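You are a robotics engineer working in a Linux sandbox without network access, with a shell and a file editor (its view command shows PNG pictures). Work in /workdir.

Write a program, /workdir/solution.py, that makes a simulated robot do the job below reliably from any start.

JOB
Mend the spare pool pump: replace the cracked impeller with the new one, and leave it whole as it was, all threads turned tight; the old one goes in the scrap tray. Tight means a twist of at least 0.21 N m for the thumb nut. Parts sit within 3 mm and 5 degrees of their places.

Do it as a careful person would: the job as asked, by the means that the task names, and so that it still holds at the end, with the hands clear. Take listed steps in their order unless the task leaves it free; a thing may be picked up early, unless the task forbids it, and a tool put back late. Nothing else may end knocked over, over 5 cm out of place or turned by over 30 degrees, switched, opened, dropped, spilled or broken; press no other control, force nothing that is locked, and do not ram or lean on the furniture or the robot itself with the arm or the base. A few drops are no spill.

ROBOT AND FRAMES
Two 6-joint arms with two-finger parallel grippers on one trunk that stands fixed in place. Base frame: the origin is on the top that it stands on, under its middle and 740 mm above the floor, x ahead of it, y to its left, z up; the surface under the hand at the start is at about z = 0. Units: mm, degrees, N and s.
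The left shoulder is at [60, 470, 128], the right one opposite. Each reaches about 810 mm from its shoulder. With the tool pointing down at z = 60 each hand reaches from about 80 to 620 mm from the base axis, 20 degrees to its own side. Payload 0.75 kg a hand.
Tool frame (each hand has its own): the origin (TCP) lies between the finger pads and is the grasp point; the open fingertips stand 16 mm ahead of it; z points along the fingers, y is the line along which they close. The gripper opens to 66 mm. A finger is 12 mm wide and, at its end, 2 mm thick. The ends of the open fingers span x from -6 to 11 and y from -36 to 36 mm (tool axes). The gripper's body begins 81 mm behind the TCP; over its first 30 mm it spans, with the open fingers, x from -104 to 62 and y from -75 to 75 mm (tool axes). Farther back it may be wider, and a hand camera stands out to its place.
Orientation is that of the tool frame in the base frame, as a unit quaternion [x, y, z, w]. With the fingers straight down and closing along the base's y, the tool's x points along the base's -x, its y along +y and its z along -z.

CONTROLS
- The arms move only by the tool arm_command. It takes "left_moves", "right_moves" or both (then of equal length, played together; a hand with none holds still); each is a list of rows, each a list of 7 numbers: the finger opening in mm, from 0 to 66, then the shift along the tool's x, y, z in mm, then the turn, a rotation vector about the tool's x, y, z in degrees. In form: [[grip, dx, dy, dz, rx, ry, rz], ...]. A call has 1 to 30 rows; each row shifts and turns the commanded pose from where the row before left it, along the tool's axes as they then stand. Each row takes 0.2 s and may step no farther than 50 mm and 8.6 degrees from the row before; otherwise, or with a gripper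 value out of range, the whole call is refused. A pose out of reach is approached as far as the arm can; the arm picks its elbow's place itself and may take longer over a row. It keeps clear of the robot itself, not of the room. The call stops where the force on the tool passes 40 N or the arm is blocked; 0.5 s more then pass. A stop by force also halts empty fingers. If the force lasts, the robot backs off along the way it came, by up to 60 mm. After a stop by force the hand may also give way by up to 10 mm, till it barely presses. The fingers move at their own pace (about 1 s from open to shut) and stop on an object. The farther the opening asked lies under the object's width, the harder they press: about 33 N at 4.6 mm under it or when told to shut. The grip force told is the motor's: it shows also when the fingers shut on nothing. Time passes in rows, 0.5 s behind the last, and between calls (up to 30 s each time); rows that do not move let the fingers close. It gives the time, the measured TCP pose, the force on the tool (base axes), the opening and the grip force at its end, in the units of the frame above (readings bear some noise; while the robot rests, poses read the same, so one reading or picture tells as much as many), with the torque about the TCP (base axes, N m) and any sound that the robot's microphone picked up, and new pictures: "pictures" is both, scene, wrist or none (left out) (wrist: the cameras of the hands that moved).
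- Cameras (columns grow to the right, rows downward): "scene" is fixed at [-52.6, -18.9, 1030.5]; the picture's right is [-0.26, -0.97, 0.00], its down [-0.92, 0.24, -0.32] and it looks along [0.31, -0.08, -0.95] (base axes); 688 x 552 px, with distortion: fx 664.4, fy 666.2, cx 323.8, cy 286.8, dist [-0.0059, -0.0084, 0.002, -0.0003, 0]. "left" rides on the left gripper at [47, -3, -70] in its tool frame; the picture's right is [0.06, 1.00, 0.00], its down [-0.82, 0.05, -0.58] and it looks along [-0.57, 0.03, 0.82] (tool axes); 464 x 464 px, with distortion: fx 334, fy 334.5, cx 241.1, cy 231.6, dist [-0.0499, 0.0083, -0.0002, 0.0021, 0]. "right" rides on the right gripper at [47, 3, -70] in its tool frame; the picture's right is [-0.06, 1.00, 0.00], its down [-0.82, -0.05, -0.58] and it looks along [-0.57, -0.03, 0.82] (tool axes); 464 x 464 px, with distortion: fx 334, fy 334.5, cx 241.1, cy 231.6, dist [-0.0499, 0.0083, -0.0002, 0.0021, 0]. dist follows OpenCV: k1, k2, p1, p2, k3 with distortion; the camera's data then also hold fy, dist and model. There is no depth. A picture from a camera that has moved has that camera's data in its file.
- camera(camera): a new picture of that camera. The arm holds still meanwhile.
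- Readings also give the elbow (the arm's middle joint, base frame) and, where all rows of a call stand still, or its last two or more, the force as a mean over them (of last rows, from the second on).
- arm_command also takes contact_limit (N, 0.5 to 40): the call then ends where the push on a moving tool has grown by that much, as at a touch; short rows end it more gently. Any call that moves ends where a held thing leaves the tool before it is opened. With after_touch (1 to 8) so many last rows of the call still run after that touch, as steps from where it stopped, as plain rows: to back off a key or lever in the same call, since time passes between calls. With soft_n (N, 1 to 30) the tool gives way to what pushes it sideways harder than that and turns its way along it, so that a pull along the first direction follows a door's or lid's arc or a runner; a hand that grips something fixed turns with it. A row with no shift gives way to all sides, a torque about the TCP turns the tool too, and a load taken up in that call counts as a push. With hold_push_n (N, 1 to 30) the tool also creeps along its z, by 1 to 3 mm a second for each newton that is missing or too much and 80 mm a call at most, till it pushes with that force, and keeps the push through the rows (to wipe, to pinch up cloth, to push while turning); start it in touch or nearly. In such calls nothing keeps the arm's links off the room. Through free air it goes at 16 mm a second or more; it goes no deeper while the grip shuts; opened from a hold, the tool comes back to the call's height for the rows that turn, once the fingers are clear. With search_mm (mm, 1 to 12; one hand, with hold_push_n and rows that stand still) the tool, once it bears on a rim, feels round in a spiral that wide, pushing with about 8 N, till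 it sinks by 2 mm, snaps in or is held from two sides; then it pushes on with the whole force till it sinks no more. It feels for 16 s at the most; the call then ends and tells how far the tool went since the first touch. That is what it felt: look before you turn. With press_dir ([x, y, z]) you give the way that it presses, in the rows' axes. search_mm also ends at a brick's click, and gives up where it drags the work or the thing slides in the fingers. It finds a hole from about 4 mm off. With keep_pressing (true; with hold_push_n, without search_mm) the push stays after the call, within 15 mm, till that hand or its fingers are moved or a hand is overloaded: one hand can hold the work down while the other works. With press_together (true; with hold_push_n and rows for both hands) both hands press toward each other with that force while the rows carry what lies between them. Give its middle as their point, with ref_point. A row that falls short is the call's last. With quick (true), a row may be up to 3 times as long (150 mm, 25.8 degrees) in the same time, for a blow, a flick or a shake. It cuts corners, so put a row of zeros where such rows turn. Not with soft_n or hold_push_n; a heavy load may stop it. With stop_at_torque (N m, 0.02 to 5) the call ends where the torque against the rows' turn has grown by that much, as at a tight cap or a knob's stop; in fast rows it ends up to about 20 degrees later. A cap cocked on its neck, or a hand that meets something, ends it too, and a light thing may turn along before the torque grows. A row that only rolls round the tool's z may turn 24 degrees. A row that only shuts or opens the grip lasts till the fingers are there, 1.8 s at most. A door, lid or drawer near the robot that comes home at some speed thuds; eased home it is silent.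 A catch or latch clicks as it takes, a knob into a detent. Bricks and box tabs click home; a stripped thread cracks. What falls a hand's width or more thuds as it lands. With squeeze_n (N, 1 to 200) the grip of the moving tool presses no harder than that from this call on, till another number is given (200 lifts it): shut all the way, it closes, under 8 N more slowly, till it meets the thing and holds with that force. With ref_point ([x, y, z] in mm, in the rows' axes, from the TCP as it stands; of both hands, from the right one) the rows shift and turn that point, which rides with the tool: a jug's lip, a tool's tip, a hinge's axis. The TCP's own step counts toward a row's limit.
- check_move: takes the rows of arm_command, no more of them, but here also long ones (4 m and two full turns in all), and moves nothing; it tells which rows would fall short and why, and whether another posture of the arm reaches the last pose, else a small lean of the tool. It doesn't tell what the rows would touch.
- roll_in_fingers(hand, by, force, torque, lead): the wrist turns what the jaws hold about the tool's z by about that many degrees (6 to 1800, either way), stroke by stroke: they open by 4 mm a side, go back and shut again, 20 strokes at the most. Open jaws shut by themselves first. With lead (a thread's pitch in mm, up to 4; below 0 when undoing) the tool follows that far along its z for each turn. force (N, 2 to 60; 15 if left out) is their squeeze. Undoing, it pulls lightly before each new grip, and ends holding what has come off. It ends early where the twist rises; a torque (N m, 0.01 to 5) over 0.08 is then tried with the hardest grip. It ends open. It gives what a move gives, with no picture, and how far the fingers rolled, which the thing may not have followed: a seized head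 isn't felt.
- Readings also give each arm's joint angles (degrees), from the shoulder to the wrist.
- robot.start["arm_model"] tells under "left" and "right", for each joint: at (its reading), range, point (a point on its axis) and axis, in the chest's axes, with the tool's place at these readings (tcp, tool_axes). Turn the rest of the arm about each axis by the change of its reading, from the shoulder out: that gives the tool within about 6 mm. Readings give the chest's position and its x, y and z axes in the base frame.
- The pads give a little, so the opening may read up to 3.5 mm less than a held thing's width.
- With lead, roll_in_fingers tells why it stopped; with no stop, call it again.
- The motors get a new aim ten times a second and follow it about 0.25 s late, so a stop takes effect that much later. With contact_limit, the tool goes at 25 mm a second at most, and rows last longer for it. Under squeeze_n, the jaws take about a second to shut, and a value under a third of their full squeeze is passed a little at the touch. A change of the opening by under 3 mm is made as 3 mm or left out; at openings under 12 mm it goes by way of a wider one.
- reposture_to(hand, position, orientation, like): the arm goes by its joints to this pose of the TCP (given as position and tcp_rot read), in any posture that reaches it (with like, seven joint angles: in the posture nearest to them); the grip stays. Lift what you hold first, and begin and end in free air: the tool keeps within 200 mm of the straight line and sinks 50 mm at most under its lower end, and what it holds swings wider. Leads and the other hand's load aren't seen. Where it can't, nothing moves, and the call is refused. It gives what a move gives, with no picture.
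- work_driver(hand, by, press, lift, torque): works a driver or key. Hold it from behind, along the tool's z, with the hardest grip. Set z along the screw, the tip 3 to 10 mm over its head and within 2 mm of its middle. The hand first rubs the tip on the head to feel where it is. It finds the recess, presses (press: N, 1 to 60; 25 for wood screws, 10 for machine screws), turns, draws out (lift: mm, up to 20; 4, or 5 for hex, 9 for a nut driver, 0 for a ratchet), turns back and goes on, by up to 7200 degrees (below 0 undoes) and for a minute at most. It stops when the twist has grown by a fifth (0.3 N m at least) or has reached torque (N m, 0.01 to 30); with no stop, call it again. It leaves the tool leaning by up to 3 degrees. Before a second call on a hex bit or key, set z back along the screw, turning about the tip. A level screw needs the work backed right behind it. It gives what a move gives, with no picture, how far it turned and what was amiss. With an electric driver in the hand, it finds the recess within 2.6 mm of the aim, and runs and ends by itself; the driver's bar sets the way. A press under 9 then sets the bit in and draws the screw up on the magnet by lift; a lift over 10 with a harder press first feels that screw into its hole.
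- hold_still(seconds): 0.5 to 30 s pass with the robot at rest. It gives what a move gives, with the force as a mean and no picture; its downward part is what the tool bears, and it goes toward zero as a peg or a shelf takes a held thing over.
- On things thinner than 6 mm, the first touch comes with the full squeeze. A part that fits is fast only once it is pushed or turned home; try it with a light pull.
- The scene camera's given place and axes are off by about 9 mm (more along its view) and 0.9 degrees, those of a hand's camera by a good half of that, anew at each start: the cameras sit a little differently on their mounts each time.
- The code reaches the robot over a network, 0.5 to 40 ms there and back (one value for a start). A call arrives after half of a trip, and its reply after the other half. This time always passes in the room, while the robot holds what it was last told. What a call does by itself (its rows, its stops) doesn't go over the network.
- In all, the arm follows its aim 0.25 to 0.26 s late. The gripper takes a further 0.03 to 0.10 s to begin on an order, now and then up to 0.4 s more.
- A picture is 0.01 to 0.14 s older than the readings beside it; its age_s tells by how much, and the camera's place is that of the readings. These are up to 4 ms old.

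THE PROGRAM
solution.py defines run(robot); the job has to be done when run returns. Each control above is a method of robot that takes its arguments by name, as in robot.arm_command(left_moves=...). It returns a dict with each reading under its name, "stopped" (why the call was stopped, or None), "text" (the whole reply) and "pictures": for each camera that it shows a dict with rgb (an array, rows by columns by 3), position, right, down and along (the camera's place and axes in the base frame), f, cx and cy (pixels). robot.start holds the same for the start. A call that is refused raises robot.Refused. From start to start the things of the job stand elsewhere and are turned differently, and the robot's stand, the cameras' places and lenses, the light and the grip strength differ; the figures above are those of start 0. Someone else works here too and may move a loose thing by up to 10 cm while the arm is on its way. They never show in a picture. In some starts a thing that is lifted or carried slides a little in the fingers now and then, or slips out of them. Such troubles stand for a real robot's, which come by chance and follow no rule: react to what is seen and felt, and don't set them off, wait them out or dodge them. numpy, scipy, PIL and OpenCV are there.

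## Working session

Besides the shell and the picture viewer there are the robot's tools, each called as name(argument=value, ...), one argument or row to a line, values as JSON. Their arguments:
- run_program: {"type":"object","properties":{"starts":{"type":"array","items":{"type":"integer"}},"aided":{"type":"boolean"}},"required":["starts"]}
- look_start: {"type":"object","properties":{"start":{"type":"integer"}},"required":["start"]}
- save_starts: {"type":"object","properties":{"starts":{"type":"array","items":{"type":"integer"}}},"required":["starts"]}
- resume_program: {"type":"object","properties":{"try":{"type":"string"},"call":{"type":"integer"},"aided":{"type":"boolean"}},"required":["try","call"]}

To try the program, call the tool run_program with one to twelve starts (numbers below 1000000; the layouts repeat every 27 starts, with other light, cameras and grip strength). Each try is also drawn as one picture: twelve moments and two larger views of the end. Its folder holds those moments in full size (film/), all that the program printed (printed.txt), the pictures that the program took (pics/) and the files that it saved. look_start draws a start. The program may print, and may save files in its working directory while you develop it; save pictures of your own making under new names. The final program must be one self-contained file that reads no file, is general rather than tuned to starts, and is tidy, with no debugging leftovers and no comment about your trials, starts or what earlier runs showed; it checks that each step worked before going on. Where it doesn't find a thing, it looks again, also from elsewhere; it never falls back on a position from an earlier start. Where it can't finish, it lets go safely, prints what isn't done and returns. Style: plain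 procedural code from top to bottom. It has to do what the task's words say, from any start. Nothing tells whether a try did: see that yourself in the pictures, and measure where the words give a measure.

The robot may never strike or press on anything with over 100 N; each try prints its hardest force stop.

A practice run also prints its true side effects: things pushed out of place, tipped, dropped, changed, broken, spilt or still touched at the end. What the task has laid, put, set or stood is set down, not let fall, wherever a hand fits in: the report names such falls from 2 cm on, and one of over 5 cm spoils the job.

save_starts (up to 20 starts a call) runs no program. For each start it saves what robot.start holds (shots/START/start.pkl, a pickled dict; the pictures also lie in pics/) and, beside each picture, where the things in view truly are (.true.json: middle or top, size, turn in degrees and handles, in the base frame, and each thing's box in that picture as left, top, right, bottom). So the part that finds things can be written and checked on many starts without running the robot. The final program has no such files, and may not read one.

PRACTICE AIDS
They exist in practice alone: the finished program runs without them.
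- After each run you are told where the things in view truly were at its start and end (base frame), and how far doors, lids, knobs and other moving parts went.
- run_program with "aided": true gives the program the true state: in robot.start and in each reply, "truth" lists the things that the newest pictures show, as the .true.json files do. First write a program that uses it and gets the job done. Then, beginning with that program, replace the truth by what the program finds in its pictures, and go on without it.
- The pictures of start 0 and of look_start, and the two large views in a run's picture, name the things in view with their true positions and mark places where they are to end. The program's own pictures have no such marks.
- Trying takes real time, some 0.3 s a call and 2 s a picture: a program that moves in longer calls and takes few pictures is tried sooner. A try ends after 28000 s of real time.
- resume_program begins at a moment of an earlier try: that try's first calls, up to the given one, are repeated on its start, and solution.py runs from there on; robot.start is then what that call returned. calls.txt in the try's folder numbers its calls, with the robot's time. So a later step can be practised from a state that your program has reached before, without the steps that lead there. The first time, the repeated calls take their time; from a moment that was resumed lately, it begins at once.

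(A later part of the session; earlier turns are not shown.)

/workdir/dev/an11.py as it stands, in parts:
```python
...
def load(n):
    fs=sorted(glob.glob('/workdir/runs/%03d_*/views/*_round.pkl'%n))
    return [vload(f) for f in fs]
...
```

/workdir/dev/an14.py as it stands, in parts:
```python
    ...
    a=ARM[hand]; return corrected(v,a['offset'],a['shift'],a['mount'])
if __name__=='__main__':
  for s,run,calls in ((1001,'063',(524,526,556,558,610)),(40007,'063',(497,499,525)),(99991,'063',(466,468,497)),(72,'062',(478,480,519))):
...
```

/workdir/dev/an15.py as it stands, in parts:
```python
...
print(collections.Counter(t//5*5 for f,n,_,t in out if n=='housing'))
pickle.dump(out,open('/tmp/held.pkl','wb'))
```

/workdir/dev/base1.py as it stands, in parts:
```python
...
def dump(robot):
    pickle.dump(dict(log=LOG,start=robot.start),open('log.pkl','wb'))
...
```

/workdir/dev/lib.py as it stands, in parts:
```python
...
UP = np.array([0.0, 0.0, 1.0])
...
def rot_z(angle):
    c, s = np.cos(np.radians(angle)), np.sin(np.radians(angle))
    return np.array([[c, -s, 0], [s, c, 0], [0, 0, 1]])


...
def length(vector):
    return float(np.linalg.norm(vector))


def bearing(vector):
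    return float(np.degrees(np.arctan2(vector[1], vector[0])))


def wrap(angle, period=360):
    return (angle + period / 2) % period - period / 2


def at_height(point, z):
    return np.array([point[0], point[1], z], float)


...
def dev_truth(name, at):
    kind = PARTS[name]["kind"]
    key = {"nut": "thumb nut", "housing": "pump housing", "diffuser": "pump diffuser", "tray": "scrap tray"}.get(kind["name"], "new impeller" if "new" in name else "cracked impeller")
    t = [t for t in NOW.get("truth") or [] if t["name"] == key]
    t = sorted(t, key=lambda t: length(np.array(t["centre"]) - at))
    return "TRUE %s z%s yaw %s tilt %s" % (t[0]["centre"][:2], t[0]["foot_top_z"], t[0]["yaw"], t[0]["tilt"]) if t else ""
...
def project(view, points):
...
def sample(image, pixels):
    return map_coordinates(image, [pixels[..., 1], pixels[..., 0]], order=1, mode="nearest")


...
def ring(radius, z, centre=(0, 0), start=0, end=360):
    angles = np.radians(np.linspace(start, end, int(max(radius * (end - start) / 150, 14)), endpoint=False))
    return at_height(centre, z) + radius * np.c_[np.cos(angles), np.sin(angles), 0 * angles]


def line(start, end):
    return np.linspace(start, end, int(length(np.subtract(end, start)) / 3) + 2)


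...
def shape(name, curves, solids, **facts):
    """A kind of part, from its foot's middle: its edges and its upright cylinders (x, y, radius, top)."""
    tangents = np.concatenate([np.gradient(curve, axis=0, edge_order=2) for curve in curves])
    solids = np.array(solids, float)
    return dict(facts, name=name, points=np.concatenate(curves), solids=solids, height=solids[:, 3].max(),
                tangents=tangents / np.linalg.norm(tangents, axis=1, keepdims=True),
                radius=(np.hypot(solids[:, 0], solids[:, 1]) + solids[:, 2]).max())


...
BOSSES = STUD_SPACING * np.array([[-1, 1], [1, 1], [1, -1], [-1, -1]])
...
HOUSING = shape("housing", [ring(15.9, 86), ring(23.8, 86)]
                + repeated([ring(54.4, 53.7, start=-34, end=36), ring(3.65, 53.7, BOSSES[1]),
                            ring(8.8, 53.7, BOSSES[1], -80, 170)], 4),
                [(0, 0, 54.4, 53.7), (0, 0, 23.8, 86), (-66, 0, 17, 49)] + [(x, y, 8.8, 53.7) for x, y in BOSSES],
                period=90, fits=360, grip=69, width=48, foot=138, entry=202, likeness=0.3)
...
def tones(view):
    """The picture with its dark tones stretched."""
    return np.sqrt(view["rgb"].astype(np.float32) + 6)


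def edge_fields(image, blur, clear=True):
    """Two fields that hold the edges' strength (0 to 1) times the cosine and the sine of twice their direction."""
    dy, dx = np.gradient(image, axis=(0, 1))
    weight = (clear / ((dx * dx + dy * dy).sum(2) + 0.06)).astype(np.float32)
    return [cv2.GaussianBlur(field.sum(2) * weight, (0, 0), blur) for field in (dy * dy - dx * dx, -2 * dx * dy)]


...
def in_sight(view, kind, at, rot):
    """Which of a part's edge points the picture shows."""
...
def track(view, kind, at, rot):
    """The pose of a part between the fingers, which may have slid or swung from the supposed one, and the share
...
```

```bash
cd /workdir/dev; cat > an16.py <<'EOF'
from tools import *
lib.note=lambda *a:None
H=[o for o in pickle.load(open('/tmp/held.pkl','rb')) if o[1]=='housing']
def spin_curve(view,kind,at,rot,turns):
    cosine,sine=edge_fields(cv2.GaussianBlur(tones(view),(0,0),1.0),2.0)
    boss=np.hypot(*kind['points'][:,:2].T)>57
    res=[]
    for t in turns:
        r=rot@rot_z(t); s=boss&in_sight(view,kind,at,r)
        px=project(view,at+kind['points'][s]@r.T); al=project(view,at+(kind['points']+0.2*kind['tangents'])[s]@r.T)-px
        a=2*np.arctan2(al[:,1],al[:,0])
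        res.append((np.sum(sample(cosine,px)*np.cos(a)+sample(sine,px)*np.sin(a)),s.sum()))
    return np.array(res)
rows=[]
for f,n,_,tilt in H:
    v,A,J=pickle.load(open(f,'rb'))
    t=[t for t in v['truth'] if t['name']=='pump housing']
    if not t or 'yaw' not in J: continue
    h=J['PARTS']['housing']['hold']; at,rot=v['tcp']+v['tool']@h[0],v['tool']@h[1]
    at,rot,q=track(v,HOUSING,at,rot)
    turns=np.arange(-12,12.1,0.5); c=spin_curve(v,HOUSING,at,rot,turns); i=c[:,0].argmax()
    err=wrap(t[0]['yaw']+90+J['yaw']-bearing(rot[:,0]),90)
    far=np.abs(turns-turns[i])>2
    rows.append((f[14:],tilt,q,err,turns[i],c[i,0],c[i,1],c[24,0],c[far,0].max()))
    print('%-42s tilt %2d q %.2f err %5.1f | best %5.1f sum %5.1f n %2d at0 %5.1f second %5.1f'%rows[-1],flush=True)
EOF
python3 an16.py > /tmp/an16.txt; cat /tmp/an16.txt | cut -c1-130
```

```text
025_start0/views/0216_held.pkl             tilt  0 q 0.84 err   0.2 | best   0.0 sum  17.1 n 29 at0  17.1 second   3.8
025_start0/views/0218_held.pkl             tilt  1 q 0.88 err  -0.1 | best   0.0 sum  17.9 n 29 at0  17.9 second   4.3
025_start0/views/0371_held.pkl             tilt  0 q 0.91 err   0.7 | best   0.5 sum  17.7 n 29 at0  17.3 second   4.7
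025_start0/views/0373_held.pkl             tilt  0 q 0.89 err   0.1 | best   0.0 sum  18.2 n 29 at0  18.2 second   6.1
026_start1/views/0266_held.pkl             tilt  5 q 0.86 err   0.1 | best   0.0 sum  18.0 n 33 at0  18.0 second   4.1
026_start1/views/0268_held.pkl             tilt  5 q 0.88 err   0.3 | best   0.0 sum  19.2 n 31 at0  19.2 second   5.0
026_start1/views/0419_held.pkl             tilt  5 q 0.91 err   0.3 | best   0.0 sum  25.1 n 40 at0  25.1 second   4.7
026_start1/views/0421_held.pkl             tilt  5 q 0.87 err   0.2 | best   0.0 sum  22.7 n 40 at0  22.7 second   3.5
026_start2/views/0284_held.pkl             tilt 15 q 0.85 err   0.4 | best   0.0 sum  15.2 n 26 at0  15.2 second   3.1
026_start2/views/0286_held.pkl             tilt 16 q 0.88 err   0.7 | best   0.0 sum  16.0 n 26 at0  16.0 second   3.4
026_start2/views/0478_held.pkl             tilt 15 q 0.81 err  -4.6 | best  -4.5 sum  23.9 n 40 at0   2.9 second   2.9
026_start2/views/0480_held.pkl             tilt 14 q 0.80 err  -0.1 | best   0.0 sum  23.4 n 41 at0  23.4 second   3.3
026_start22/views/0288_held.pkl            tilt 15 q 0.92 err  -5.9 | best -12.0 sum   0.0 n  0 at0   0.0 second   0.0
026_start22/views/0290_held.pkl            tilt 15 q 0.83 err -11.7 | best -12.0 sum   0.0 n  0 at0   0.0 second   0.0
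026_start23/views/0278_held.pkl            tilt 15 q 0.90 err -14.4 | best -12.0 sum   3.0 n 22 at0   0.6 second   1.8
026_start23/views/0280_held.pkl            tilt 15 q 0.85 err -12.3 | best -12.0 sum  16.6 n 30 at0  -1.1 second   2.9
026_start23/views/0446_held.pkl            tilt 15 q 0.93 err  -0.2 | best   0.0 sum   3.3 n  5 at0   3.3 second   2.0
026_start23/views/0448_held.pkl            tilt 15 q 0.93 err  -4.9 | best  -5.0 sum   3.2 n  5 at0   1.5 second   2.3
026_start23/views/0606_held.pkl            tilt 14 q 0.92 err  -0.2 | best  -0.5 sum   0.8 n  1 at0   0.7 second   0.7
026_start23/views/0627_held.pkl            tilt 15 q 0.93 err  -0.4 | best   0.0 sum   2.9 n  4 at0   2.9 second   1.1
026_start23/views/0629_held.pkl            tilt 14 q 0.93 err  -0.2 | best  -0.5 sum   2.4 n  5 at0   2.1 second   1.3
026_start6/views/0252_held.pkl             tilt  5 q 0.74 err   1.5 | best   1.0 sum  20.0 n 33 at0  12.8 second   5.8
026_start6/views/0254_held.pkl             tilt  4 q 0.83 err   0.1 | best   0.0 sum  20.9 n 33 at0  20.9 second   4.9
026_start6/views/0434_held.pkl             tilt  5 q 0.83 err   0.6 | best   0.0 sum  18.0 n 31 at0  18.0 second   5.3
026_start6/views/0436_held.pkl             tilt  5 q 0.85 err  -0.4 | best   0.0 sum  19.1 n 31 at0  19.1 second   6.3
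027_start15/views/0297_held.pkl            tilt 20 q 0.94 err  -0.2 | best   2.0 sum   0.8 n  1 at0   0.0 second   0.0
027_start15/views/0299_held.pkl            tilt 19 q 0.91 err  -0.4 | best   0.5 sum   0.7 n  1 at0   0.0 second   0.0
027_start15/views/0533_held.pkl            tilt 20 q 0.92 err  -0.1 | best   6.5 sum   0.1 n  2 at0   0.0 second   0.0
027_start15/views/0535_held.pkl            tilt 20 q 0.93 err   0.4 | best   0.5 sum   0.1 n  1 at0   0.0 second   0.0
027_start16/views/0304_held.pkl            tilt 15 q 0.90 err   0.1 | best   0.0 sum   3.5 n  5 at0   3.5 second   0.7
027_start16/views/0306_held.pkl            tilt 15 q 0.92 err  -0.5 | best   0.0 sum   3.6 n  5 at0   3.6 second   0.5
027_start16/views/0508_held.pkl            tilt 15 q 0.89 err   0.2 | best   0.5 sum   5.6 n  8 at0   5.0 second   1.4
027_start16/views/0510_held.pkl            tilt 16 q 0.89 err   0.2 | best   0.5 sum   5.3 n  8 at0   4.5 second   1.1
027_start2/views/0306_held.pkl             tilt 15 q 0.86 err   0.4 | best   0.0 sum  14.5 n 25 at0  14.5 second   2.9
027_start2/views/0308_held.pkl             tilt 15 q 0.90 err  -0.1 | best   0.0 sum  15.9 n 26 at0  15.9 second   3.4
027_start2/views/0514_held.pkl             tilt 15 q 0.86 err   0.5 | best   0.0 sum  17.1 n 28 at0  17.1 second   3.3
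027_start2/views/0516_held.pkl             tilt 15 q 0.87 err   0.0 | best   0.0 sum  15.9 n 27 at0  15.9 second   4.1
027_start21/views/0278_held.pkl            tilt 10 q 0.85 err   0.2 | best   0.5 sum  10.1 n 17 at0  10.1 second   4.8
027_start21/views/0280_held.pkl            tilt  9 q 0.84 err  -0.0 | best   0.0 sum   9.3 n 17 at0   9.3 second   3.8
027_start21/views/0495_held.pkl            tilt 10 q 0.82 err   0.1 | best  -0.5 sum   8.7 n 15 at0   8.4 second   5.4
027_start21/views/0497_held.pkl            tilt 10 q 0.83 err  -0.1 | best   0.0 sum   9.9 n 16 at0   9.9 second   4.5
027_start22/views/0299_held.pkl            tilt 15 q 0.88 err  -0.1 | best   0.0 sum   8.5 n 12 at0   8.5 second   3.7
027_start22/views/0301_held.pkl            tilt 15 q 0.85 err   0.5 | best   0.0 sum   7.2 n 12 at0   7.2 second   2.2
027_start22/views/0511_held.pkl            tilt 15 q 0.91 err   0.2 | best   0.0 sum   4.8 n  9 at0   4.8 second   1.0
027_start22/views/0513_held.pkl            tilt 15 q 0.80 err  -1.9 | best  -1.5 sum   6.1 n  9 at0   1.1 second   1.9
027_start22/views/0545_held.pkl            tilt 15 q 0.75 err  -2.0 | best  -1.0 sum   6.1 n  9 at0   3.2 second   2.0
027_start23/views/0297_held.pkl            tilt 15 q 0.95 err  -0.1 | best   0.0 sum   9.0 n 13 at0   9.0 second   3.3
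027_start4/views/0340_held.pkl             tilt 15 q 0.87 err   0.2 | best  -1.0 sum   0.5 n  1 at0   0.0 second   0.0
027_start4/views/0342_held.pkl             tilt 14 q 0.89 err  -0.4 | best  -0.5 sum   0.6 n  1 at0   0.0 second   0.0
027_start4/views/0579_held.pkl             tilt 15 q 0.94 err   0.1 | best -12.0 sum   0.0 n  0 at0   0.0 second   0.0
027_start4/views/0581_held.pkl             tilt 15 q 0.90 err   0.2 | best -12.0 sum   0.0 n  0 at0   0.0 second   0.0
027_start5/views/0275_held.pkl             tilt 20 q 0.93 err   0.2 | best  11.5 sum   1.4 n  4 at0   0.5 second   0.5
027_start5/views/0277_held.pkl             tilt 20 q 0.91 err   0.1 | best   0.0 sum   0.8 n  1 at0   0.8 second   0.6
027_start5/views/0503_held.pkl             tilt 20 q 0.94 err   0.1 | best   0.0 sum   0.8 n  1 at0   0.8 second   0.6
027_start5/views/0505_held.pkl             tilt 21 q 0.93 err   0.4 | best   5.0 sum   1.3 n  6 at0   0.7 second   0.7
027_start8/views/0309_held.pkl             tilt 15 q 0.87 err   0.4 | best   0.0 sum   6.9 n 10 at0   6.9 second   1.6
027_start8/views/0311_held.pkl             tilt 14 q 0.93 err   0.3 | best   0.0 sum   7.5 n 11 at0   7.5 second   1.8
027_start8/views/0628_held.pkl             tilt 15 q 0.93 err  -0.4 | best   0.0 sum   9.3 n 14 at0   9.3 second   1.4
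027_start8/views/0630_held.pkl             tilt 15 q 0.93 err   0.3 | best   0.0 sum   9.0 n 13 at0   9.0 second   1.7
028_start10/views/0284_held.pkl            tilt  0 q 0.82 err   0.3 | best   0.0 sum  17.4 n 33 at0  17.4 second   3.7
028_start10/views/0286_held.pkl            tilt  0 q 0.91 err   0.6 | best   0.0 sum  22.1 n 34 at0  22.1 second   6.6
028_start10/views/0482_held.pkl            tilt  0 q 0.89 err  -0.4 | best   0.0 sum  21.9 n 34 at0  21.9 second   5.5
028_start10/views/0484_held.pkl            tilt  0 q 0.73 err  -4.8 | best  -5.0 sum  17.4 n 35 at0   4.5 second   5.7
028_start10/views/0517_held.pkl            tilt  1 q 0.75 err  -5.9 | best  -6.0 sum  15.4 n 34 at0   1.2 second   4.4
028_start10/views/0541_held.pkl            tilt  1 q 0.68 err  -6.4 | best  -6.0 sum  18.9 n 34 at0   0.1 second   5.5
028_start10/views/0568_held.pkl            tilt  0 q 0.83 err  -0.2 | best  -0.5 sum  20.4 n 33 at0  19.7 second   6.0
028_start10/views/0570_held.pkl            tilt  0 q 0.84 err  -0.9 | best  -0.5 sum  15.4 n 33 at0  14.6 second   3.0
028_start11/views/0270_held.pkl            tilt  5 q 0.81 err   0.1 | best  -0.5 sum  24.5 n 43 at0  23.7 second   4.5
028_start11/views/0272_held.pkl            tilt  4 q 0.86 err  -0.4 | best   0.0 sum  22.9 n 38 at0  22.9 second   6.2
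028_start11/views/0472_held.pkl            tilt  5 q 0.85 err   0.1 | best   0.0 sum  26.1 n 40 at0  26.1 second   4.6
028_start11/views/0474_held.pkl            tilt  5 q 0.75 err  -0.3 | best   0.0 sum  25.8 n 41 at0  25.8 second   5.7
028_start12/views/0299_held.pkl            tilt 15 q 0.92 err   0.1 | best   0.0 sum   9.8 n 15 at0   9.8 second   2.1
028_start12/views/0301_held.pkl            tilt 15 q 0.90 err   0.4 | best   0.0 sum   8.6 n 13 at0   8.6 second   1.9
028_start12/views/0502_held.pkl            tilt 15 q 0.91 err  -0.1 | best   0.0 sum  12.6 n 19 at0  12.6 second   2.5
028_start12/views/0504_held.pkl            tilt 16 q 0.95 err  -0.4 | best   0.0 sum  13.4 n 20 at0  13.4 second   1.9
028_start13/views/0271_held.pkl            tilt  5 q 0.78 err   0.2 | best   0.0 sum  13.6 n 27 at0  13.6 second   5.4
028_start13/views/0273_held.pkl            tilt  5 q 0.81 err  -0.5 | best   0.0 sum  16.4 n 27 at0  16.4 second   6.3
028_start13/views/0461_held.pkl            tilt  5 q 0.78 err   0.1 | best   0.0 sum  16.8 n 27 at0  16.8 second   5.5
028_start13/views/0480_held.pkl            tilt  5 q 0.79 err  -0.2 | best   0.0 sum  14.4 n 24 at0  14.4 second   5.2
028_start13/views/0482_held.pkl            tilt  5 q 0.74 err  -0.1 | best  -0.5 sum  10.4 n 23 at0  10.2 second   4.4
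028_start14/views/0248_held.pkl            tilt  0 q 0.86 err   0.2 | best   0.5 sum  15.9 n 27 at0  15.8 second   5.7
028_start14/views/0250_held.pkl            tilt  1 q 0.91 err  -0.2 | best   0.0 sum  17.3 n 27 at0  17.3 second   5.0
028_start14/views/0458_held.pkl            tilt  0 q 0.86 err   0.6 | best   0.5 sum  14.5 n 25 at0  13.9 second   3.6
028_start14/views/0460_held.pkl            tilt  1 q 0.84 err  -0.0 | best   0.5 sum  14.5 n 27 at0  13.2 second   6.1
028_start17/views/0270_held.pkl            tilt  0 q 0.85 err   0.2 | best   0.0 sum  26.4 n 42 at0  26.4 second   6.0
028_start17/views/0272_held.pkl            tilt  1 q 0.90 err  -0.4 | best   0.0 sum  24.5 n 40 at0  24.5 second   5.7
028_start17/views/0461_held.pkl            tilt  0 q 0.87 err  -0.3 | best   0.0 sum  27.8 n 46 at0  27.8 second   5.8
028_start17/views/0463_held.pkl            tilt  1 q 0.86 err   0.0 | best   0.0 sum  29.0 n 46 at0  29.0 second   5.8
028_start18/views/0272_held.pkl            tilt  0 q 0.88 err  -0.5 | best  -0.5 sum  16.5 n 32 at0  15.6 second   4.7
028_start18/views/0274_held.pkl            tilt  2 q 0.84 err  -0.8 | best  -0.5 sum  20.6 n 33 at0  18.5 second   4.7
028_start18/views/0457_held.pkl            tilt  0 q 0.87 err   0.1 | best   0.0 sum  17.7 n 31 at0  17.7 second   6.1
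028_start18/views/0459_held.pkl            tilt  1 q 0.86 err  -0.3 | best  -0.5 sum  15.9 n 31 at0  14.9 second   3.7
028_start19/views/0256_held.pkl            tilt  0 q 0.90 err   0.0 | best   0.0 sum  18.9 n 30 at0  18.9 second   5.2
028_start19/views/0258_held.pkl            tilt  0 q 0.89 err   0.5 | best   0.0 sum  18.3 n 30 at0  18.3 second   4.8
028_start19/views/0438_held.pkl            tilt  0 q 0.83 err  -0.1 | best   0.0 sum  19.1 n 30 at0  19.1 second   5.0
028_start19/views/0440_held.pkl            tilt  0 q 0.90 err   0.2 | best   0.0 sum  18.2 n 30 at0  18.2 second   4.6
028_start20/views/0284_held.pkl            tilt 20 q 0.96 err  -0.5 | best   0.0 sum   0.7 n  1 at0   0.7 second   0.0
028_start20/views/0286_held.pkl            tilt 20 q 0.95 err  -0.4 | best   0.0 sum   0.7 n  1 at0   0.7 second   0.0
028_start20/views/0480_held.pkl            tilt 20 q 0.92 err   0.1 | best   0.0 sum   0.7 n  1 at0   0.7 second   0.0
028_start20/views/0482_held.pkl            tilt 19 q 0.91 err   0.5 | best   0.5 sum   0.6 n  1 at0   0.5 second   0.0
028_start3/views/0268_held.pkl             tilt  0 q 0.89 err  -0.1 | best   0.0 sum  25.4 n 44 at0  25.4 second   4.8
028_start3/views/0270_held.pkl             tilt  1 q 0.85 err   0.3 | best   0.0 sum  26.3 n 45 at0  26.3 second   5.4
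028_start3/views/0484_held.pkl             tilt 10 q 0.83 err   0.7 | best   0.5 sum  19.1 n 31 at0  17.8 second   4.8
028_start3/views/0486_held.pkl             tilt 10 q 0.77 err   0.6 | best   0.5 sum  18.2 n 30 at0  16.4 second   4.2
028_start7/views/0269_held.pkl             tilt  0 q 0.86 err   0.3 | best   0.0 sum  36.9 n 56 at0  36.9 second   9.2
028_start7/views/0271_held.pkl             tilt  1 q 0.84 err   0.4 | best   0.5 sum  38.3 n 56 at0  36.3 second   7.6
028_start7/views/0453_held.pkl             tilt  0 q 0.85 err   0.2 | best   0.5 sum  16.2 n 27 at0  15.6 second   3.7
028_start7/views/0455_held.pkl             tilt  1 q 0.86 err   0.8 | best   0.5 sum  16.2 n 27 at0  15.9 second   4.3
028_start9/views/0327_held.pkl             tilt 20 q 0.93 err  -0.1 | best   0.0 sum   5.9 n  9 at0   5.9 second   2.0
028_start9/views/0329_held.pkl             tilt 19 q 0.90 err  -0.3 | best   0.0 sum   6.3 n  9 at0   6.3 second   0.8
028_start9/views/0516_held.pkl             tilt 20 q 0.92 err  -0.7 | best   0.0 sum   6.5 n  9 at0   6.5 second   1.1
028_start9/views/0518_held.pkl             tilt 20 q 0.91 err  -0.4 | best   0.0 sum   6.0 n  9 at0   6.0 second   0.8
029_start14/views/0249_held.pkl            tilt  0 q 0.84 err  -0.2 | best   0.0 sum  17.1 n 28 at0  17.1 second   5.2
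030_start14/views/0251_held.pkl            tilt  0 q 0.91 err   0.0 | best   0.5 sum  14.7 n 26 at0  14.7 second   5.4
031_start14/views/0250_held.pkl            tilt  0 q 0.87 err  -0.1 | best   0.0 sum  15.3 n 26 at0  15.3 second   5.0
032_start14/views/0251_held.pkl            tilt  0 q 0.85 err   0.0 | best   0.0 sum  13.4 n 24 at0  13.4 second   6.3
033_start14/views/0249_held.pkl            tilt  0 q 0.83 err   0.0 | best   0.0 sum  14.2 n 25 at0  14.2 second   5.3
034_start14/views/0249_held.pkl            tilt  0 q 0.87 err   0.1 | best   0.5 sum  15.2 n 26 at0  15.1 second   5.4
038_start15/views/0297_held.pkl            tilt 20 q 0.90 err   0.1 | best   5.5 sum   1.9 n  8 at0   1.8 second   1.8
039_start15/views/0296_held.pkl            tilt 20 q 0.90 err   0.1 | best   0.5 sum   1.4 n  3 at0   0.4 second   1.0
049_start23/views/0327_held.pkl            tilt  0 q 0.87 err   6.2 | best   0.0 sum  18.2 n 30 at0  18.2 second   4.1
049_start23/views/0329_held.pkl            tilt  0 q 0.86 err  -0.3 | best   0.0 sum  18.6 n 30 at0  18.6 second   4.2
050_start14/views/0278_held.pkl            tilt  0 q 0.41 err  -3.9 | best  -0.5 sum  11.4 n 56 at0  10.9 second   4.2
050_start14/views/0307_held.pkl            tilt  0 q 0.81 err  -0.9 | best  -0.5 sum   7.3 n 10 at0   6.7 second   3.3
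050_start14/views/0309_held.pkl            tilt  1 q 0.89 err  -0.2 | best   0.0 sum   6.2 n 10 at0   6.2 second   1.3
051_start14/views/0279_held.pkl            tilt 10 q 0.90 err -26.1 | best   0.0 sum  10.0 n 15 at0  10.0 second   2.8
051_start14/views/0282_held.pkl            tilt 10 q 0.90 err   0.2 | best   0.0 sum  10.2 n 15 at0  10.2 second   3.3
051_start14/views/0502_held.pkl            tilt  0 q 0.86 err  -0.1 | best  -0.5 sum  17.5 n 28 at0  16.9 second   5.6
051_start14/views/0504_held.pkl            tilt  0 q 0.82 err  -0.4 | best   0.0 sum  15.2 n 27 at0  15.2 second   5.4
052_start15/views/0323_held.pkl            tilt  0 q 0.85 err -20.9 | best   0.0 sum  33.1 n 56 at0  33.1 second   7.4
052_start15/views/0325_held.pkl            tilt  1 q 0.88 err   0.1 | best   0.0 sum  30.3 n 56 at0  30.3 second   5.0
053_start9/views/0326_held.pkl             tilt 20 q 0.92 err   0.2 | best   0.0 sum   5.8 n  9 at0   5.8 second   0.5
053_start9/views/0355_held.pkl             tilt  0 q 0.68 err  -6.8 | best  -0.5 sum  26.7 n 43 at0  22.1 second   5.7
054_start9/views/0326_held.pkl             tilt 20 q 0.91 err  -0.4 | best   0.0 sum   5.8 n  9 at0   5.8 second   0.4
054_start9/views/0354_held.pkl             tilt 10 q 0.60 err   1.0 | best   0.5 sum  34.3 n 53 at0  29.4 second   7.5
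054_start9/views/0357_held.pkl             tilt 10 q 0.71 err   0.5 | best   0.5 sum  37.5 n 53 at0  32.7 second   6.8
055_start9/views/0327_held.pkl             tilt 20 q 0.88 err  -0.3 | best   0.0 sum   5.6 n  9 at0   5.6 second   0.9
058_start9/views/0327_held.pkl             tilt 20 q 0.90 err  -0.2 | best   0.0 sum   5.9 n  9 at0   5.9 second   1.6
058_start9/views/0357_held.pkl             tilt 50 q 0.79 err   0.5 | best   0.0 sum  42.7 n 65 at0  42.7 second   9.3
058_start9/views/0360_held.pkl             tilt 49 q 0.81 err   0.1 | best   0.0 sum  43.5 n 66 at0  43.5 second  10.0
059_start9/views/0327_held.pkl             tilt 20 q 0.92 err  -0.1 | best   0.0 sum   6.2 n  9 at0   6.2 second   1.0
059_start9/views/0356_held.pkl             tilt 40 q 0.89 err -25.0 | best   0.0 sum  53.7 n 80 at0  53.7 second   8.2
059_start9/views/0359_held.pkl             tilt 39 q 0.63 err  -6.6 | best  -4.5 sum  46.2 n 67 at0   6.3 second   8.2
061_start17/views/0460_held.pkl            tilt  0 q 0.86 err  -0.0 | best   0.0 sum  26.1 n 42 at0  26.1 second   7.1
061_start17/views/0490_held.pkl            tilt  0 q 0.83 err -22.9 | best   0.0 sum  34.5 n 53 at0  34.5 second   9.6
061_start17/views/0492_held.pkl            tilt  2 q 0.86 err   0.2 | best   0.0 sum  34.8 n 53 at0  34.8 second   6.3
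061_start17/views/0526_held.pkl            tilt  0 q 0.84 err   0.5 | best   0.0 sum  22.1 n 36 at0  22.1 second   5.8
061_start17/views/0528_held.pkl            tilt  0 q 0.82 err  -0.1 | best   0.0 sum  20.6 n 36 at0  20.6 second   4.5
064_start1001/views/0301_held.pkl          tilt 15 q 0.88 err   0.1 | best  -0.5 sum   2.8 n  4 at0   2.6 second   1.3
064_start1001/views/0303_held.pkl          tilt 15 q 0.87 err  -0.2 | best  -0.5 sum   2.7 n  4 at0   2.6 second   1.6
064_start1001/views/0498_held.pkl          tilt 15 q 0.84 err   0.0 | best  -0.5 sum   2.8 n  4 at0   2.6 second   2.0
064_start1001/views/0500_held.pkl          tilt 15 q 0.86 err  -0.3 | best  -0.5 sum   2.9 n  4 at0   2.6 second   1.3
064_start123456/views/0298_held.pkl        tilt 15 q 0.86 err  -0.2 | best  -2.5 sum   0.0 n  0 at0   0.0 second   0.0
064_start123456/views/0300_held.pkl        tilt 15 q 0.91 err  -0.1 | best  -1.5 sum   0.0 n  0 at0   0.0 second   0.0
064_start123456/views/0480_held.pkl        tilt 15 q 0.91 err   0.6 | best  -2.5 sum   0.0 n  0 at0   0.0 second   0.0
064_start123456/views/0482_held.pkl        tilt 15 q 0.90 err  -3.7 | best  -4.5 sum   0.4 n  2 at0   0.0 second   0.0
064_start123456/views/0514_held.pkl        tilt 15 q 0.88 err  -4.1 | best  -4.5 sum   0.9 n  2 at0   0.0 second   0.2
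064_start123456/views/0540_held.pkl        tilt 15 q 0.89 err  -4.1 | best  -5.0 sum   1.1 n  2 at0   0.0 second   0.4
064_start123456/views/0549_held.pkl        tilt 16 q 0.29 err  -6.6 | best  -0.5 sum   5.7 n 27 at0   5.1 second   5.4
064_start123456/views/0560_held.pkl        tilt 16 q 0.32 err  -6.1 | best  -2.0 sum   4.8 n 25 at0   1.8 second   2.5
064_start40007/views/0303_held.pkl         tilt 20 q 0.84 err  -0.6 | best   0.0 sum   1.5 n  2 at0   1.5 second   0.2
064_start40007/views/0305_held.pkl         tilt 20 q 0.88 err  -0.1 | best   0.0 sum   1.5 n  2 at0   1.5 second   0.3
064_start40007/views/0496_held.pkl         tilt 20 q 0.91 err   0.8 | best   0.0 sum   1.6 n  2 at0   1.6 second   0.1
064_start40007/views/0498_held.pkl         tilt 21 q 0.88 err   0.5 | best   0.5 sum   0.9 n  2 at0   0.7 second   0.0
064_start72/views/0270_held.pkl            tilt  0 q 0.89 err   0.3 | best   0.0 sum  16.0 n 30 at0  16.0 second   4.0
064_start72/views/0272_held.pkl            tilt  0 q 0.90 err   0.1 | best   0.0 sum  18.7 n 30 at0  18.7 second   4.3
064_start72/views/0471_held.pkl            tilt  0 q 0.83 err   0.1 | best   0.0 sum  19.6 n 30 at0  19.6 second   5.1
064_start72/views/0473_held.pkl            tilt  0 q 0.91 err   0.7 | best   0.0 sum  16.8 n 32 at0  16.8 second   3.5
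064_start99991/views/0268_held.pkl         tilt  0 q 0.91 err   0.2 | best   0.0 sum  14.6 n 28 at0  14.6 second   4.3
064_start99991/views/0270_held.pkl         tilt  0 q 0.88 err   0.5 | best   0.0 sum  17.4 n 28 at0  17.4 second   4.8
064_start99991/views/0474_held.pkl         tilt  0 q 0.84 err   0.6 | best   0.0 sum  18.4 n 29 at0  18.4 second   4.7
064_start99991/views/0476_held.pkl         tilt  0 q 0.83 err  -0.3 | best   0.0 sum  15.7 n 29 at0  15.7 second   4.0
```

```bash
cd /workdir/dev; cat > an17.py <<'EOF'
from tools import *
lib.note=lambda *a:None
H=[o for o in pickle.load(open('/tmp/held.pkl','rb')) if o[1]=='housing']
def boss_outline(camera):
    curves=[]
    for boss in BOSSES:
        toward=bearing(camera[:2]-boss); half=np.degrees(np.arccos(min(8.8/length(camera[:2]-boss),1)))
        out=bearing(boss)
        curves+=[ring(3.65,53.7,boss),ring(8.8,53.7,boss,out-125,out+125)]
        for side in (-1,1):
            if abs(wrap(toward+side*half-out))<125:
                foot=at_height(boss,0)+8.8*rot_z(toward+side*half)[:,0]
                curves.append(line(foot+14*UP,foot+52*UP))
    return shape("bosses",curves,HOUSING["solids"])
def spin_curve(view,at,rot,turns):
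    cosine,sine=edge_fields(cv2.GaussianBlur(tones(view),(0,0),1.0),2.0)
    res=[]
    for t in turns:
        r=rot@rot_z(t); kind=boss_outline((view['at']-at)@r); s=in_sight(dict(view,opening=OPEN or view['opening']),kind,at,r)
        px=project(view,at+kind['points'][s]@r.T); al=project(view,at+(kind['points']+0.2*kind['tangents'])[s]@r.T)-px
        a=2*np.arctan2(al[:,1],al[:,0])
        res.append((np.sum(sample(cosine,px)*np.cos(a)+sample(sine,px)*np.sin(a)),s.sum()))
    return np.array(res)
if __name__=='__main__':
  if not os.path.exists('/tmp/tr.pkl'):
    D=[]
    for f,n,_,tilt in H:
        v,A,J=pickle.load(open(f,'rb'))
        t=[t for t in v['truth'] if t['name']=='pump housing']
        if not t or 'yaw' not in J or t[0]['tilt']>6: continue
        h=J['PARTS']['housing']['hold']; at,rot=v['tcp']+v['tool']@h[0],v['tool']@h[1]
        at,rot,q=track(v,HOUSING,at,rot)
        D.append((f,tilt,q,at,rot,wrap(t[0]['yaw']+90+J['yaw']-bearing(rot[:,0]),90)))
    pickle.dump(D,open('/tmp/tr.pkl','wb'))
  for f,tilt,q,at,rot,err in pickle.load(open('/tmp/tr.pkl','rb')):
    if (tilt<12 and abs(err)<2) or q<0.5: continue
    v=pickle.load(open(f,'rb'))[0]; s='%-38s t%2d err %5.1f'%(f[14:].replace('/views',''),tilt,err)
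    for OPEN in (0,1000):
        turns=np.arange(-16,16.1,0.5); c=spin_curve(v,at,rot,turns); i=c[:,0].argmax(); far=np.abs(turns-turns[i])>2
        s+=' | %5.1f sum %4.1f n %2d at0 %4.1f 2nd %4.1f'%(turns[i],c[i,0],c[i,1],c[32,0],c[far,0].max())
    print(s)
EOF
python3 an17.py | sed 's/_held.pkl//; s/  */ /g'
```

```text
026_start2/0284 t15 err 0.4 | 0.0 sum 29.5 n 47 at0 29.5 2nd 10.3 | 0.0 sum 40.1 n 65 at0 40.1 2nd 12.3
026_start2/0286 t16 err 0.7 | 0.0 sum 31.3 n 47 at0 31.3 2nd 5.6 | 0.0 sum 41.7 n 65 at0 41.7 2nd 10.5
026_start2/0478 t15 err -4.6 | -4.5 sum 42.2 n 64 at0 3.9 2nd 8.9 | -4.5 sum 48.5 n 74 at0 6.9 2nd 11.4
026_start2/0480 t14 err -0.1 | 0.5 sum 41.7 n 64 at0 41.4 2nd 5.8 | 0.5 sum 46.6 n 74 at0 45.7 2nd 6.6
026_start22/0288 t15 err -5.9 | -16.0 sum 1.4 n 5 at0 0.0 2nd 0.3 | -5.5 sum 5.5 n 34 at0 -0.4 2nd 1.7
026_start22/0290 t15 err -11.7 | -16.0 sum 0.1 n 1 at0 0.0 2nd 0.0 | -12.0 sum 5.7 n 34 at0 1.8 2nd 1.8
026_start23/0278 t15 err -14.4 | -14.0 sum 33.5 n 45 at0 -1.2 2nd 5.6 | -14.0 sum 51.9 n 73 at0 -0.5 2nd 8.1
026_start23/0280 t15 err -12.3 | -12.5 sum 32.9 n 53 at0 -2.6 2nd 5.6 | -12.0 sum 46.2 n 72 at0 -4.5 2nd 12.0
026_start23/0446 t15 err -0.2 | -0.5 sum 7.5 n 10 at0 7.4 2nd 2.0 | 0.0 sum 14.2 n 45 at0 14.2 2nd 5.2
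026_start23/0448 t15 err -4.9 | -5.0 sum 7.7 n 10 at0 1.5 2nd 2.2 | -5.5 sum 14.1 n 45 at0 0.3 2nd 3.8
026_start23/0606 t14 err -0.2 | -1.0 sum 3.2 n 4 at0 2.4 2nd 2.1 | -0.5 sum 6.0 n 38 at0 4.7 2nd 3.1
026_start23/0627 t15 err -0.4 | 0.0 sum 7.2 n 9 at0 7.2 2nd 2.4 | 0.0 sum 8.0 n 44 at0 8.0 2nd 2.3
026_start23/0629 t14 err -0.2 | -0.5 sum 6.9 n 10 at0 6.3 2nd 1.8 | -0.5 sum 6.7 n 44 at0 6.2 2nd 3.6
027_start15/0297 t20 err -0.2 | -0.5 sum 8.3 n 10 at0 8.1 2nd 2.6 | 0.0 sum 24.7 n 36 at0 24.7 2nd 9.1
027_start15/0299 t19 err -0.4 | 0.0 sum 7.8 n 10 at0 7.8 2nd 0.6 | 0.0 sum 24.3 n 36 at0 24.3 2nd 6.1
027_start15/0533 t20 err -0.1 | 0.0 sum 6.3 n 8 at0 6.3 2nd 0.9 | 0.0 sum 22.7 n 33 at0 22.7 2nd 6.7
027_start15/0535 t20 err 0.4 | 0.0 sum 6.9 n 8 at0 6.9 2nd 3.0 | 0.0 sum 24.4 n 33 at0 24.4 2nd 9.3
027_start16/0304 t15 err 0.1 | 0.0 sum 13.4 n 18 at0 13.4 2nd 3.6 | 0.0 sum 31.7 n 48 at0 31.7 2nd 9.5
027_start16/0306 t15 err -0.5 | 0.0 sum 14.1 n 18 at0 14.1 2nd 2.7 | 0.0 sum 32.9 n 48 at0 32.9 2nd 7.4
027_start16/0508 t15 err 0.2 | 0.5 sum 17.7 n 23 at0 15.9 2nd 3.7 | 0.5 sum 36.2 n 53 at0 34.0 2nd 7.4
027_start16/0510 t16 err 0.2 | 0.5 sum 17.4 n 23 at0 14.7 2nd 4.6 | 0.5 sum 35.9 n 53 at0 32.4 2nd 7.4
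027_start2/0306 t15 err 0.4 | 0.0 sum 28.9 n 45 at0 28.9 2nd 9.7 | 0.0 sum 39.2 n 64 at0 39.2 2nd 11.0
027_start2/0308 t15 err -0.1 | 0.0 sum 29.9 n 46 at0 29.9 2nd 5.9 | 0.0 sum 40.5 n 64 at0 40.5 2nd 11.5
027_start2/0514 t15 err 0.5 | 0.0 sum 33.4 n 49 at0 33.4 2nd 6.0 | 0.0 sum 43.4 n 65 at0 43.4 2nd 10.0
027_start2/0516 t15 err 0.0 | 0.0 sum 30.0 n 48 at0 30.0 2nd 11.5 | 0.0 sum 39.2 n 65 at0 39.2 2nd 13.2
027_start22/0299 t15 err -0.1 | 0.0 sum 15.7 n 21 at0 15.7 2nd 4.6 | 0.0 sum 15.7 n 24 at0 15.7 2nd 4.6
027_start22/0301 t15 err 0.5 | 0.0 sum 14.3 n 21 at0 14.3 2nd 2.9 | 0.0 sum 14.5 n 24 at0 14.5 2nd 2.7
027_start22/0511 t15 err 0.2 | 0.5 sum 10.0 n 16 at0 9.6 2nd 2.9 | 0.5 sum 9.9 n 26 at0 9.7 2nd 2.9
027_start22/0513 t15 err -1.9 | -1.5 sum 12.0 n 16 at0 5.3 2nd 3.6 | -1.5 sum 12.9 n 30 at0 5.3 2nd 5.0
027_start22/0545 t15 err -2.0 | -1.0 sum 11.9 n 16 at0 7.2 2nd 3.5 | -1.0 sum 12.2 n 28 at0 7.2 2nd 4.6
027_start23/0297 t15 err -0.1 | 0.0 sum 20.4 n 27 at0 20.4 2nd 4.1 | 0.0 sum 35.8 n 59 at0 35.8 2nd 7.3
027_start4/0340 t15 err 0.2 | 0.0 sum 1.6 n 2 at0 1.6 2nd 0.7 | 0.0 sum 7.9 n 14 at0 7.9 2nd 2.6
027_start4/0342 t14 err -0.4 | -0.5 sum 2.1 n 3 at0 1.5 2nd 1.1 | 0.0 sum 7.6 n 14 at0 7.6 2nd 2.2
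027_start4/0579 t15 err 0.1 | 1.5 sum 0.9 n 2 at0 0.9 2nd 0.5 | -0.5 sum 6.4 n 11 at0 5.2 2nd 2.0
027_start4/0581 t15 err 0.2 | 0.0 sum 0.8 n 1 at0 0.8 2nd 0.4 | 0.0 sum 4.9 n 10 at0 4.9 2nd 2.1
027_start5/0275 t20 err 0.2 | 0.5 sum 4.7 n 7 at0 4.0 2nd 2.1 | 0.0 sum 12.8 n 27 at0 12.8 2nd 5.2
027_start5/0277 t20 err 0.1 | 0.0 sum 4.4 n 6 at0 4.4 2nd 1.1 | 0.0 sum 12.0 n 27 at0 12.0 2nd 3.5
027_start5/0503 t20 err 0.1 | 0.5 sum 5.4 n 7 at0 4.7 2nd 1.6 | 0.0 sum 16.6 n 27 at0 16.6 2nd 5.0
027_start5/0505 t21 err 0.4 | 0.5 sum 5.3 n 7 at0 4.8 2nd 2.7 | 0.0 sum 16.3 n 26 at0 16.3 2nd 5.7
027_start8/0309 t15 err 0.4 | -0.5 sum 13.3 n 19 at0 13.2 2nd 3.9 | 0.0 sum 19.6 n 32 at0 19.6 2nd 6.9
027_start8/0311 t14 err 0.3 | 0.0 sum 14.2 n 20 at0 14.2 2nd 5.6 | 0.0 sum 20.3 n 32 at0 20.3 2nd 5.6
027_start8/0628 t15 err -0.4 | 0.0 sum 17.2 n 24 at0 17.2 2nd 6.1 | 0.0 sum 25.1 n 36 at0 25.1 2nd 6.3
027_start8/0630 t15 err 0.3 | 0.0 sum 16.6 n 23 at0 16.6 2nd 6.8 | 0.0 sum 24.7 n 36 at0 24.7 2nd 7.8
028_start10/0484 t 0 err -4.8 | -5.0 sum 33.5 n 58 at0 3.5 2nd 8.5 | -5.0 sum 58.2 n 98 at0 4.4 2nd 12.9
028_start10/0517 t 1 err -5.9 | -6.0 sum 32.4 n 57 at0 0.3 2nd 7.3 | -6.0 sum 58.6 n 97 at0 1.2 2nd 11.5
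028_start10/0541 t 1 err -6.4 | -6.0 sum 34.1 n 56 at0 -1.5 2nd 7.8 | -6.0 sum 57.6 n 96 at0 -1.8 2nd 9.0
028_start12/0299 t15 err 0.1 | -0.5 sum 26.2 n 35 at0 25.4 2nd 7.3 | 0.0 sum 42.6 n 64 at0 42.6 2nd 12.2
028_start12/0301 t15 err 0.4 | 0.0 sum 24.5 n 32 at0 24.5 2nd 6.1 | 0.0 sum 43.4 n 64 at0 43.4 2nd 11.0
028_start12/0502 t15 err -0.1 | -0.5 sum 29.8 n 39 at0 28.7 2nd 5.6 | -0.5 sum 49.6 n 70 at0 49.4 2nd 11.4
028_start12/0504 t16 err -0.4 | 0.0 sum 29.5 n 40 at0 29.5 2nd 9.9 | 0.0 sum 49.3 n 69 at0 49.3 2nd 12.9
028_start20/0284 t20 err -0.5 | 0.0 sum 6.1 n 7 at0 6.1 2nd 1.4 | 0.0 sum 20.0 n 32 at0 20.0 2nd 4.5
028_start20/0286 t20 err -0.4 | 0.0 sum 6.0 n 7 at0 6.0 2nd 2.0 | 0.0 sum 21.8 n 32 at0 21.8 2nd 6.6
028_start20/0480 t20 err 0.1 | 0.0 sum 5.3 n 7 at0 5.3 2nd 1.8 | 0.5 sum 19.6 n 32 at0 18.8 2nd 4.2
028_start20/0482 t19 err 0.5 | 0.0 sum 5.4 n 7 at0 5.4 2nd 2.0 | 0.5 sum 19.2 n 32 at0 17.8 2nd 3.9
028_start9/0327 t20 err -0.1 | 0.0 sum 17.3 n 22 at0 17.3 2nd 5.4 | 0.0 sum 32.1 n 51 at0 32.1 2nd 9.9
028_start9/0329 t19 err -0.3 | 0.0 sum 17.6 n 22 at0 17.6 2nd 4.3 | 0.0 sum 33.7 n 51 at0 33.7 2nd 9.0
028_start9/0516 t20 err -0.7 | 0.0 sum 16.1 n 20 at0 16.1 2nd 4.7 | 0.0 sum 32.3 n 50 at0 32.3 2nd 8.6
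028_start9/0518 t20 err -0.4 | 0.0 sum 15.2 n 20 at0 15.2 2nd 7.3 | 0.0 sum 31.8 n 50 at0 31.8 2nd 10.6
038_start15/0297 t20 err 0.1 | 0.0 sum 9.0 n 11 at0 9.0 2nd 3.0 | 0.0 sum 24.6 n 33 at0 24.6 2nd 9.9
039_start15/0296 t20 err 0.1 | 0.5 sum 7.7 n 11 at0 7.7 2nd 3.8 | 0.0 sum 24.6 n 33 at0 24.6 2nd 9.2
053_start9/0326 t20 err 0.2 | 0.0 sum 16.1 n 21 at0 16.1 2nd 4.3 | 0.0 sum 32.6 n 50 at0 32.6 2nd 8.5
054_start9/0326 t20 err -0.4 | -0.5 sum 17.1 n 22 at0 15.1 2nd 4.4 | -0.5 sum 32.1 n 51 at0 29.7 2nd 8.5
055_start9/0327 t20 err -0.3 | -0.5 sum 15.9 n 21 at0 15.5 2nd 5.3 | -0.5 sum 30.8 n 51 at0 30.2 2nd 8.9
058_start9/0327 t20 err -0.2 | -0.5 sum 17.4 n 22 at0 16.6 2nd 4.8 | -0.5 sum 32.9 n 51 at0 32.0 2nd 8.9
058_start9/0360 t49 err 0.1 | 0.5 sum 68.7 n 96 at0 68.6 2nd 12.8 | 0.0 sum 73.9 n 158 at0 73.9 2nd 15.8
059_start9/0327 t20 err -0.1 | 0.0 sum 17.0 n 22 at0 17.0 2nd 6.1 | 0.0 sum 32.7 n 51 at0 32.7 2nd 11.2
064_start1001/0301 t15 err 0.1 | -0.5 sum 15.5 n 19 at0 13.9 2nd 5.0 | 0.0 sum 39.3 n 60 at0 39.3 2nd 10.4
064_start1001/0303 t15 err -0.2 | -0.5 sum 15.0 n 19 at0 13.7 2nd 3.6 | 0.0 sum 38.2 n 60 at0 38.2 2nd 7.1
064_start1001/0498 t15 err 0.0 | -0.5 sum 16.0 n 20 at0 14.9 2nd 4.3 | 0.0 sum 38.7 n 58 at0 38.7 2nd 8.2
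064_start1001/0500 t15 err -0.3 | -0.5 sum 15.6 n 19 at0 14.8 2nd 3.7 | 0.0 sum 39.0 n 58 at0 39.0 2nd 8.5
064_start123456/0298 t15 err -0.2 | 0.0 sum 6.1 n 7 at0 6.1 2nd 1.3 | 0.0 sum 17.6 n 30 at0 17.6 2nd 3.1
064_start123456/0300 t15 err -0.1 | 0.0 sum 6.2 n 7 at0 6.2 2nd 2.1 | 0.0 sum 18.0 n 30 at0 18.0 2nd 3.0
064_start123456/0480 t15 err 0.6 | 0.5 sum 5.3 n 6 at0 4.5 2nd 1.9 | 0.5 sum 17.7 n 30 at0 14.7 2nd 4.3
064_start123456/0482 t15 err -3.7 | -2.5 sum 5.5 n 7 at0 0.9 2nd 1.7 | -3.0 sum 15.9 n 26 at0 1.4 2nd 4.1
064_start123456/0514 t15 err -4.1 | -4.0 sum 6.2 n 8 at0 0.7 2nd 2.7 | -4.5 sum 15.8 n 25 at0 2.4 2nd 5.5
064_start123456/0540 t15 err -4.1 | -4.5 sum 6.6 n 9 at0 0.1 2nd 3.3 | -4.5 sum 16.7 n 25 at0 2.4 2nd 5.6
064_start40007/0303 t20 err -0.6 | 0.0 sum 6.6 n 8 at0 6.6 2nd 3.3 | 0.0 sum 21.3 n 39 at0 21.3 2nd 5.1
064_start40007/0305 t20 err -0.1 | 0.0 sum 6.6 n 8 at0 6.6 2nd 1.6 | 0.0 sum 23.3 n 39 at0 23.3 2nd 6.0
064_start40007/0496 t20 err 0.8 | 0.5 sum 7.9 n 10 at0 7.5 2nd 2.2 | 0.5 sum 26.4 n 40 at0 25.5 2nd 6.7
064_start40007/0498 t21 err 0.5 | 0.0 sum 6.6 n 10 at0 6.6 2nd 2.7 | 0.5 sum 21.6 n 39 at0 21.1 2nd 5.3
```

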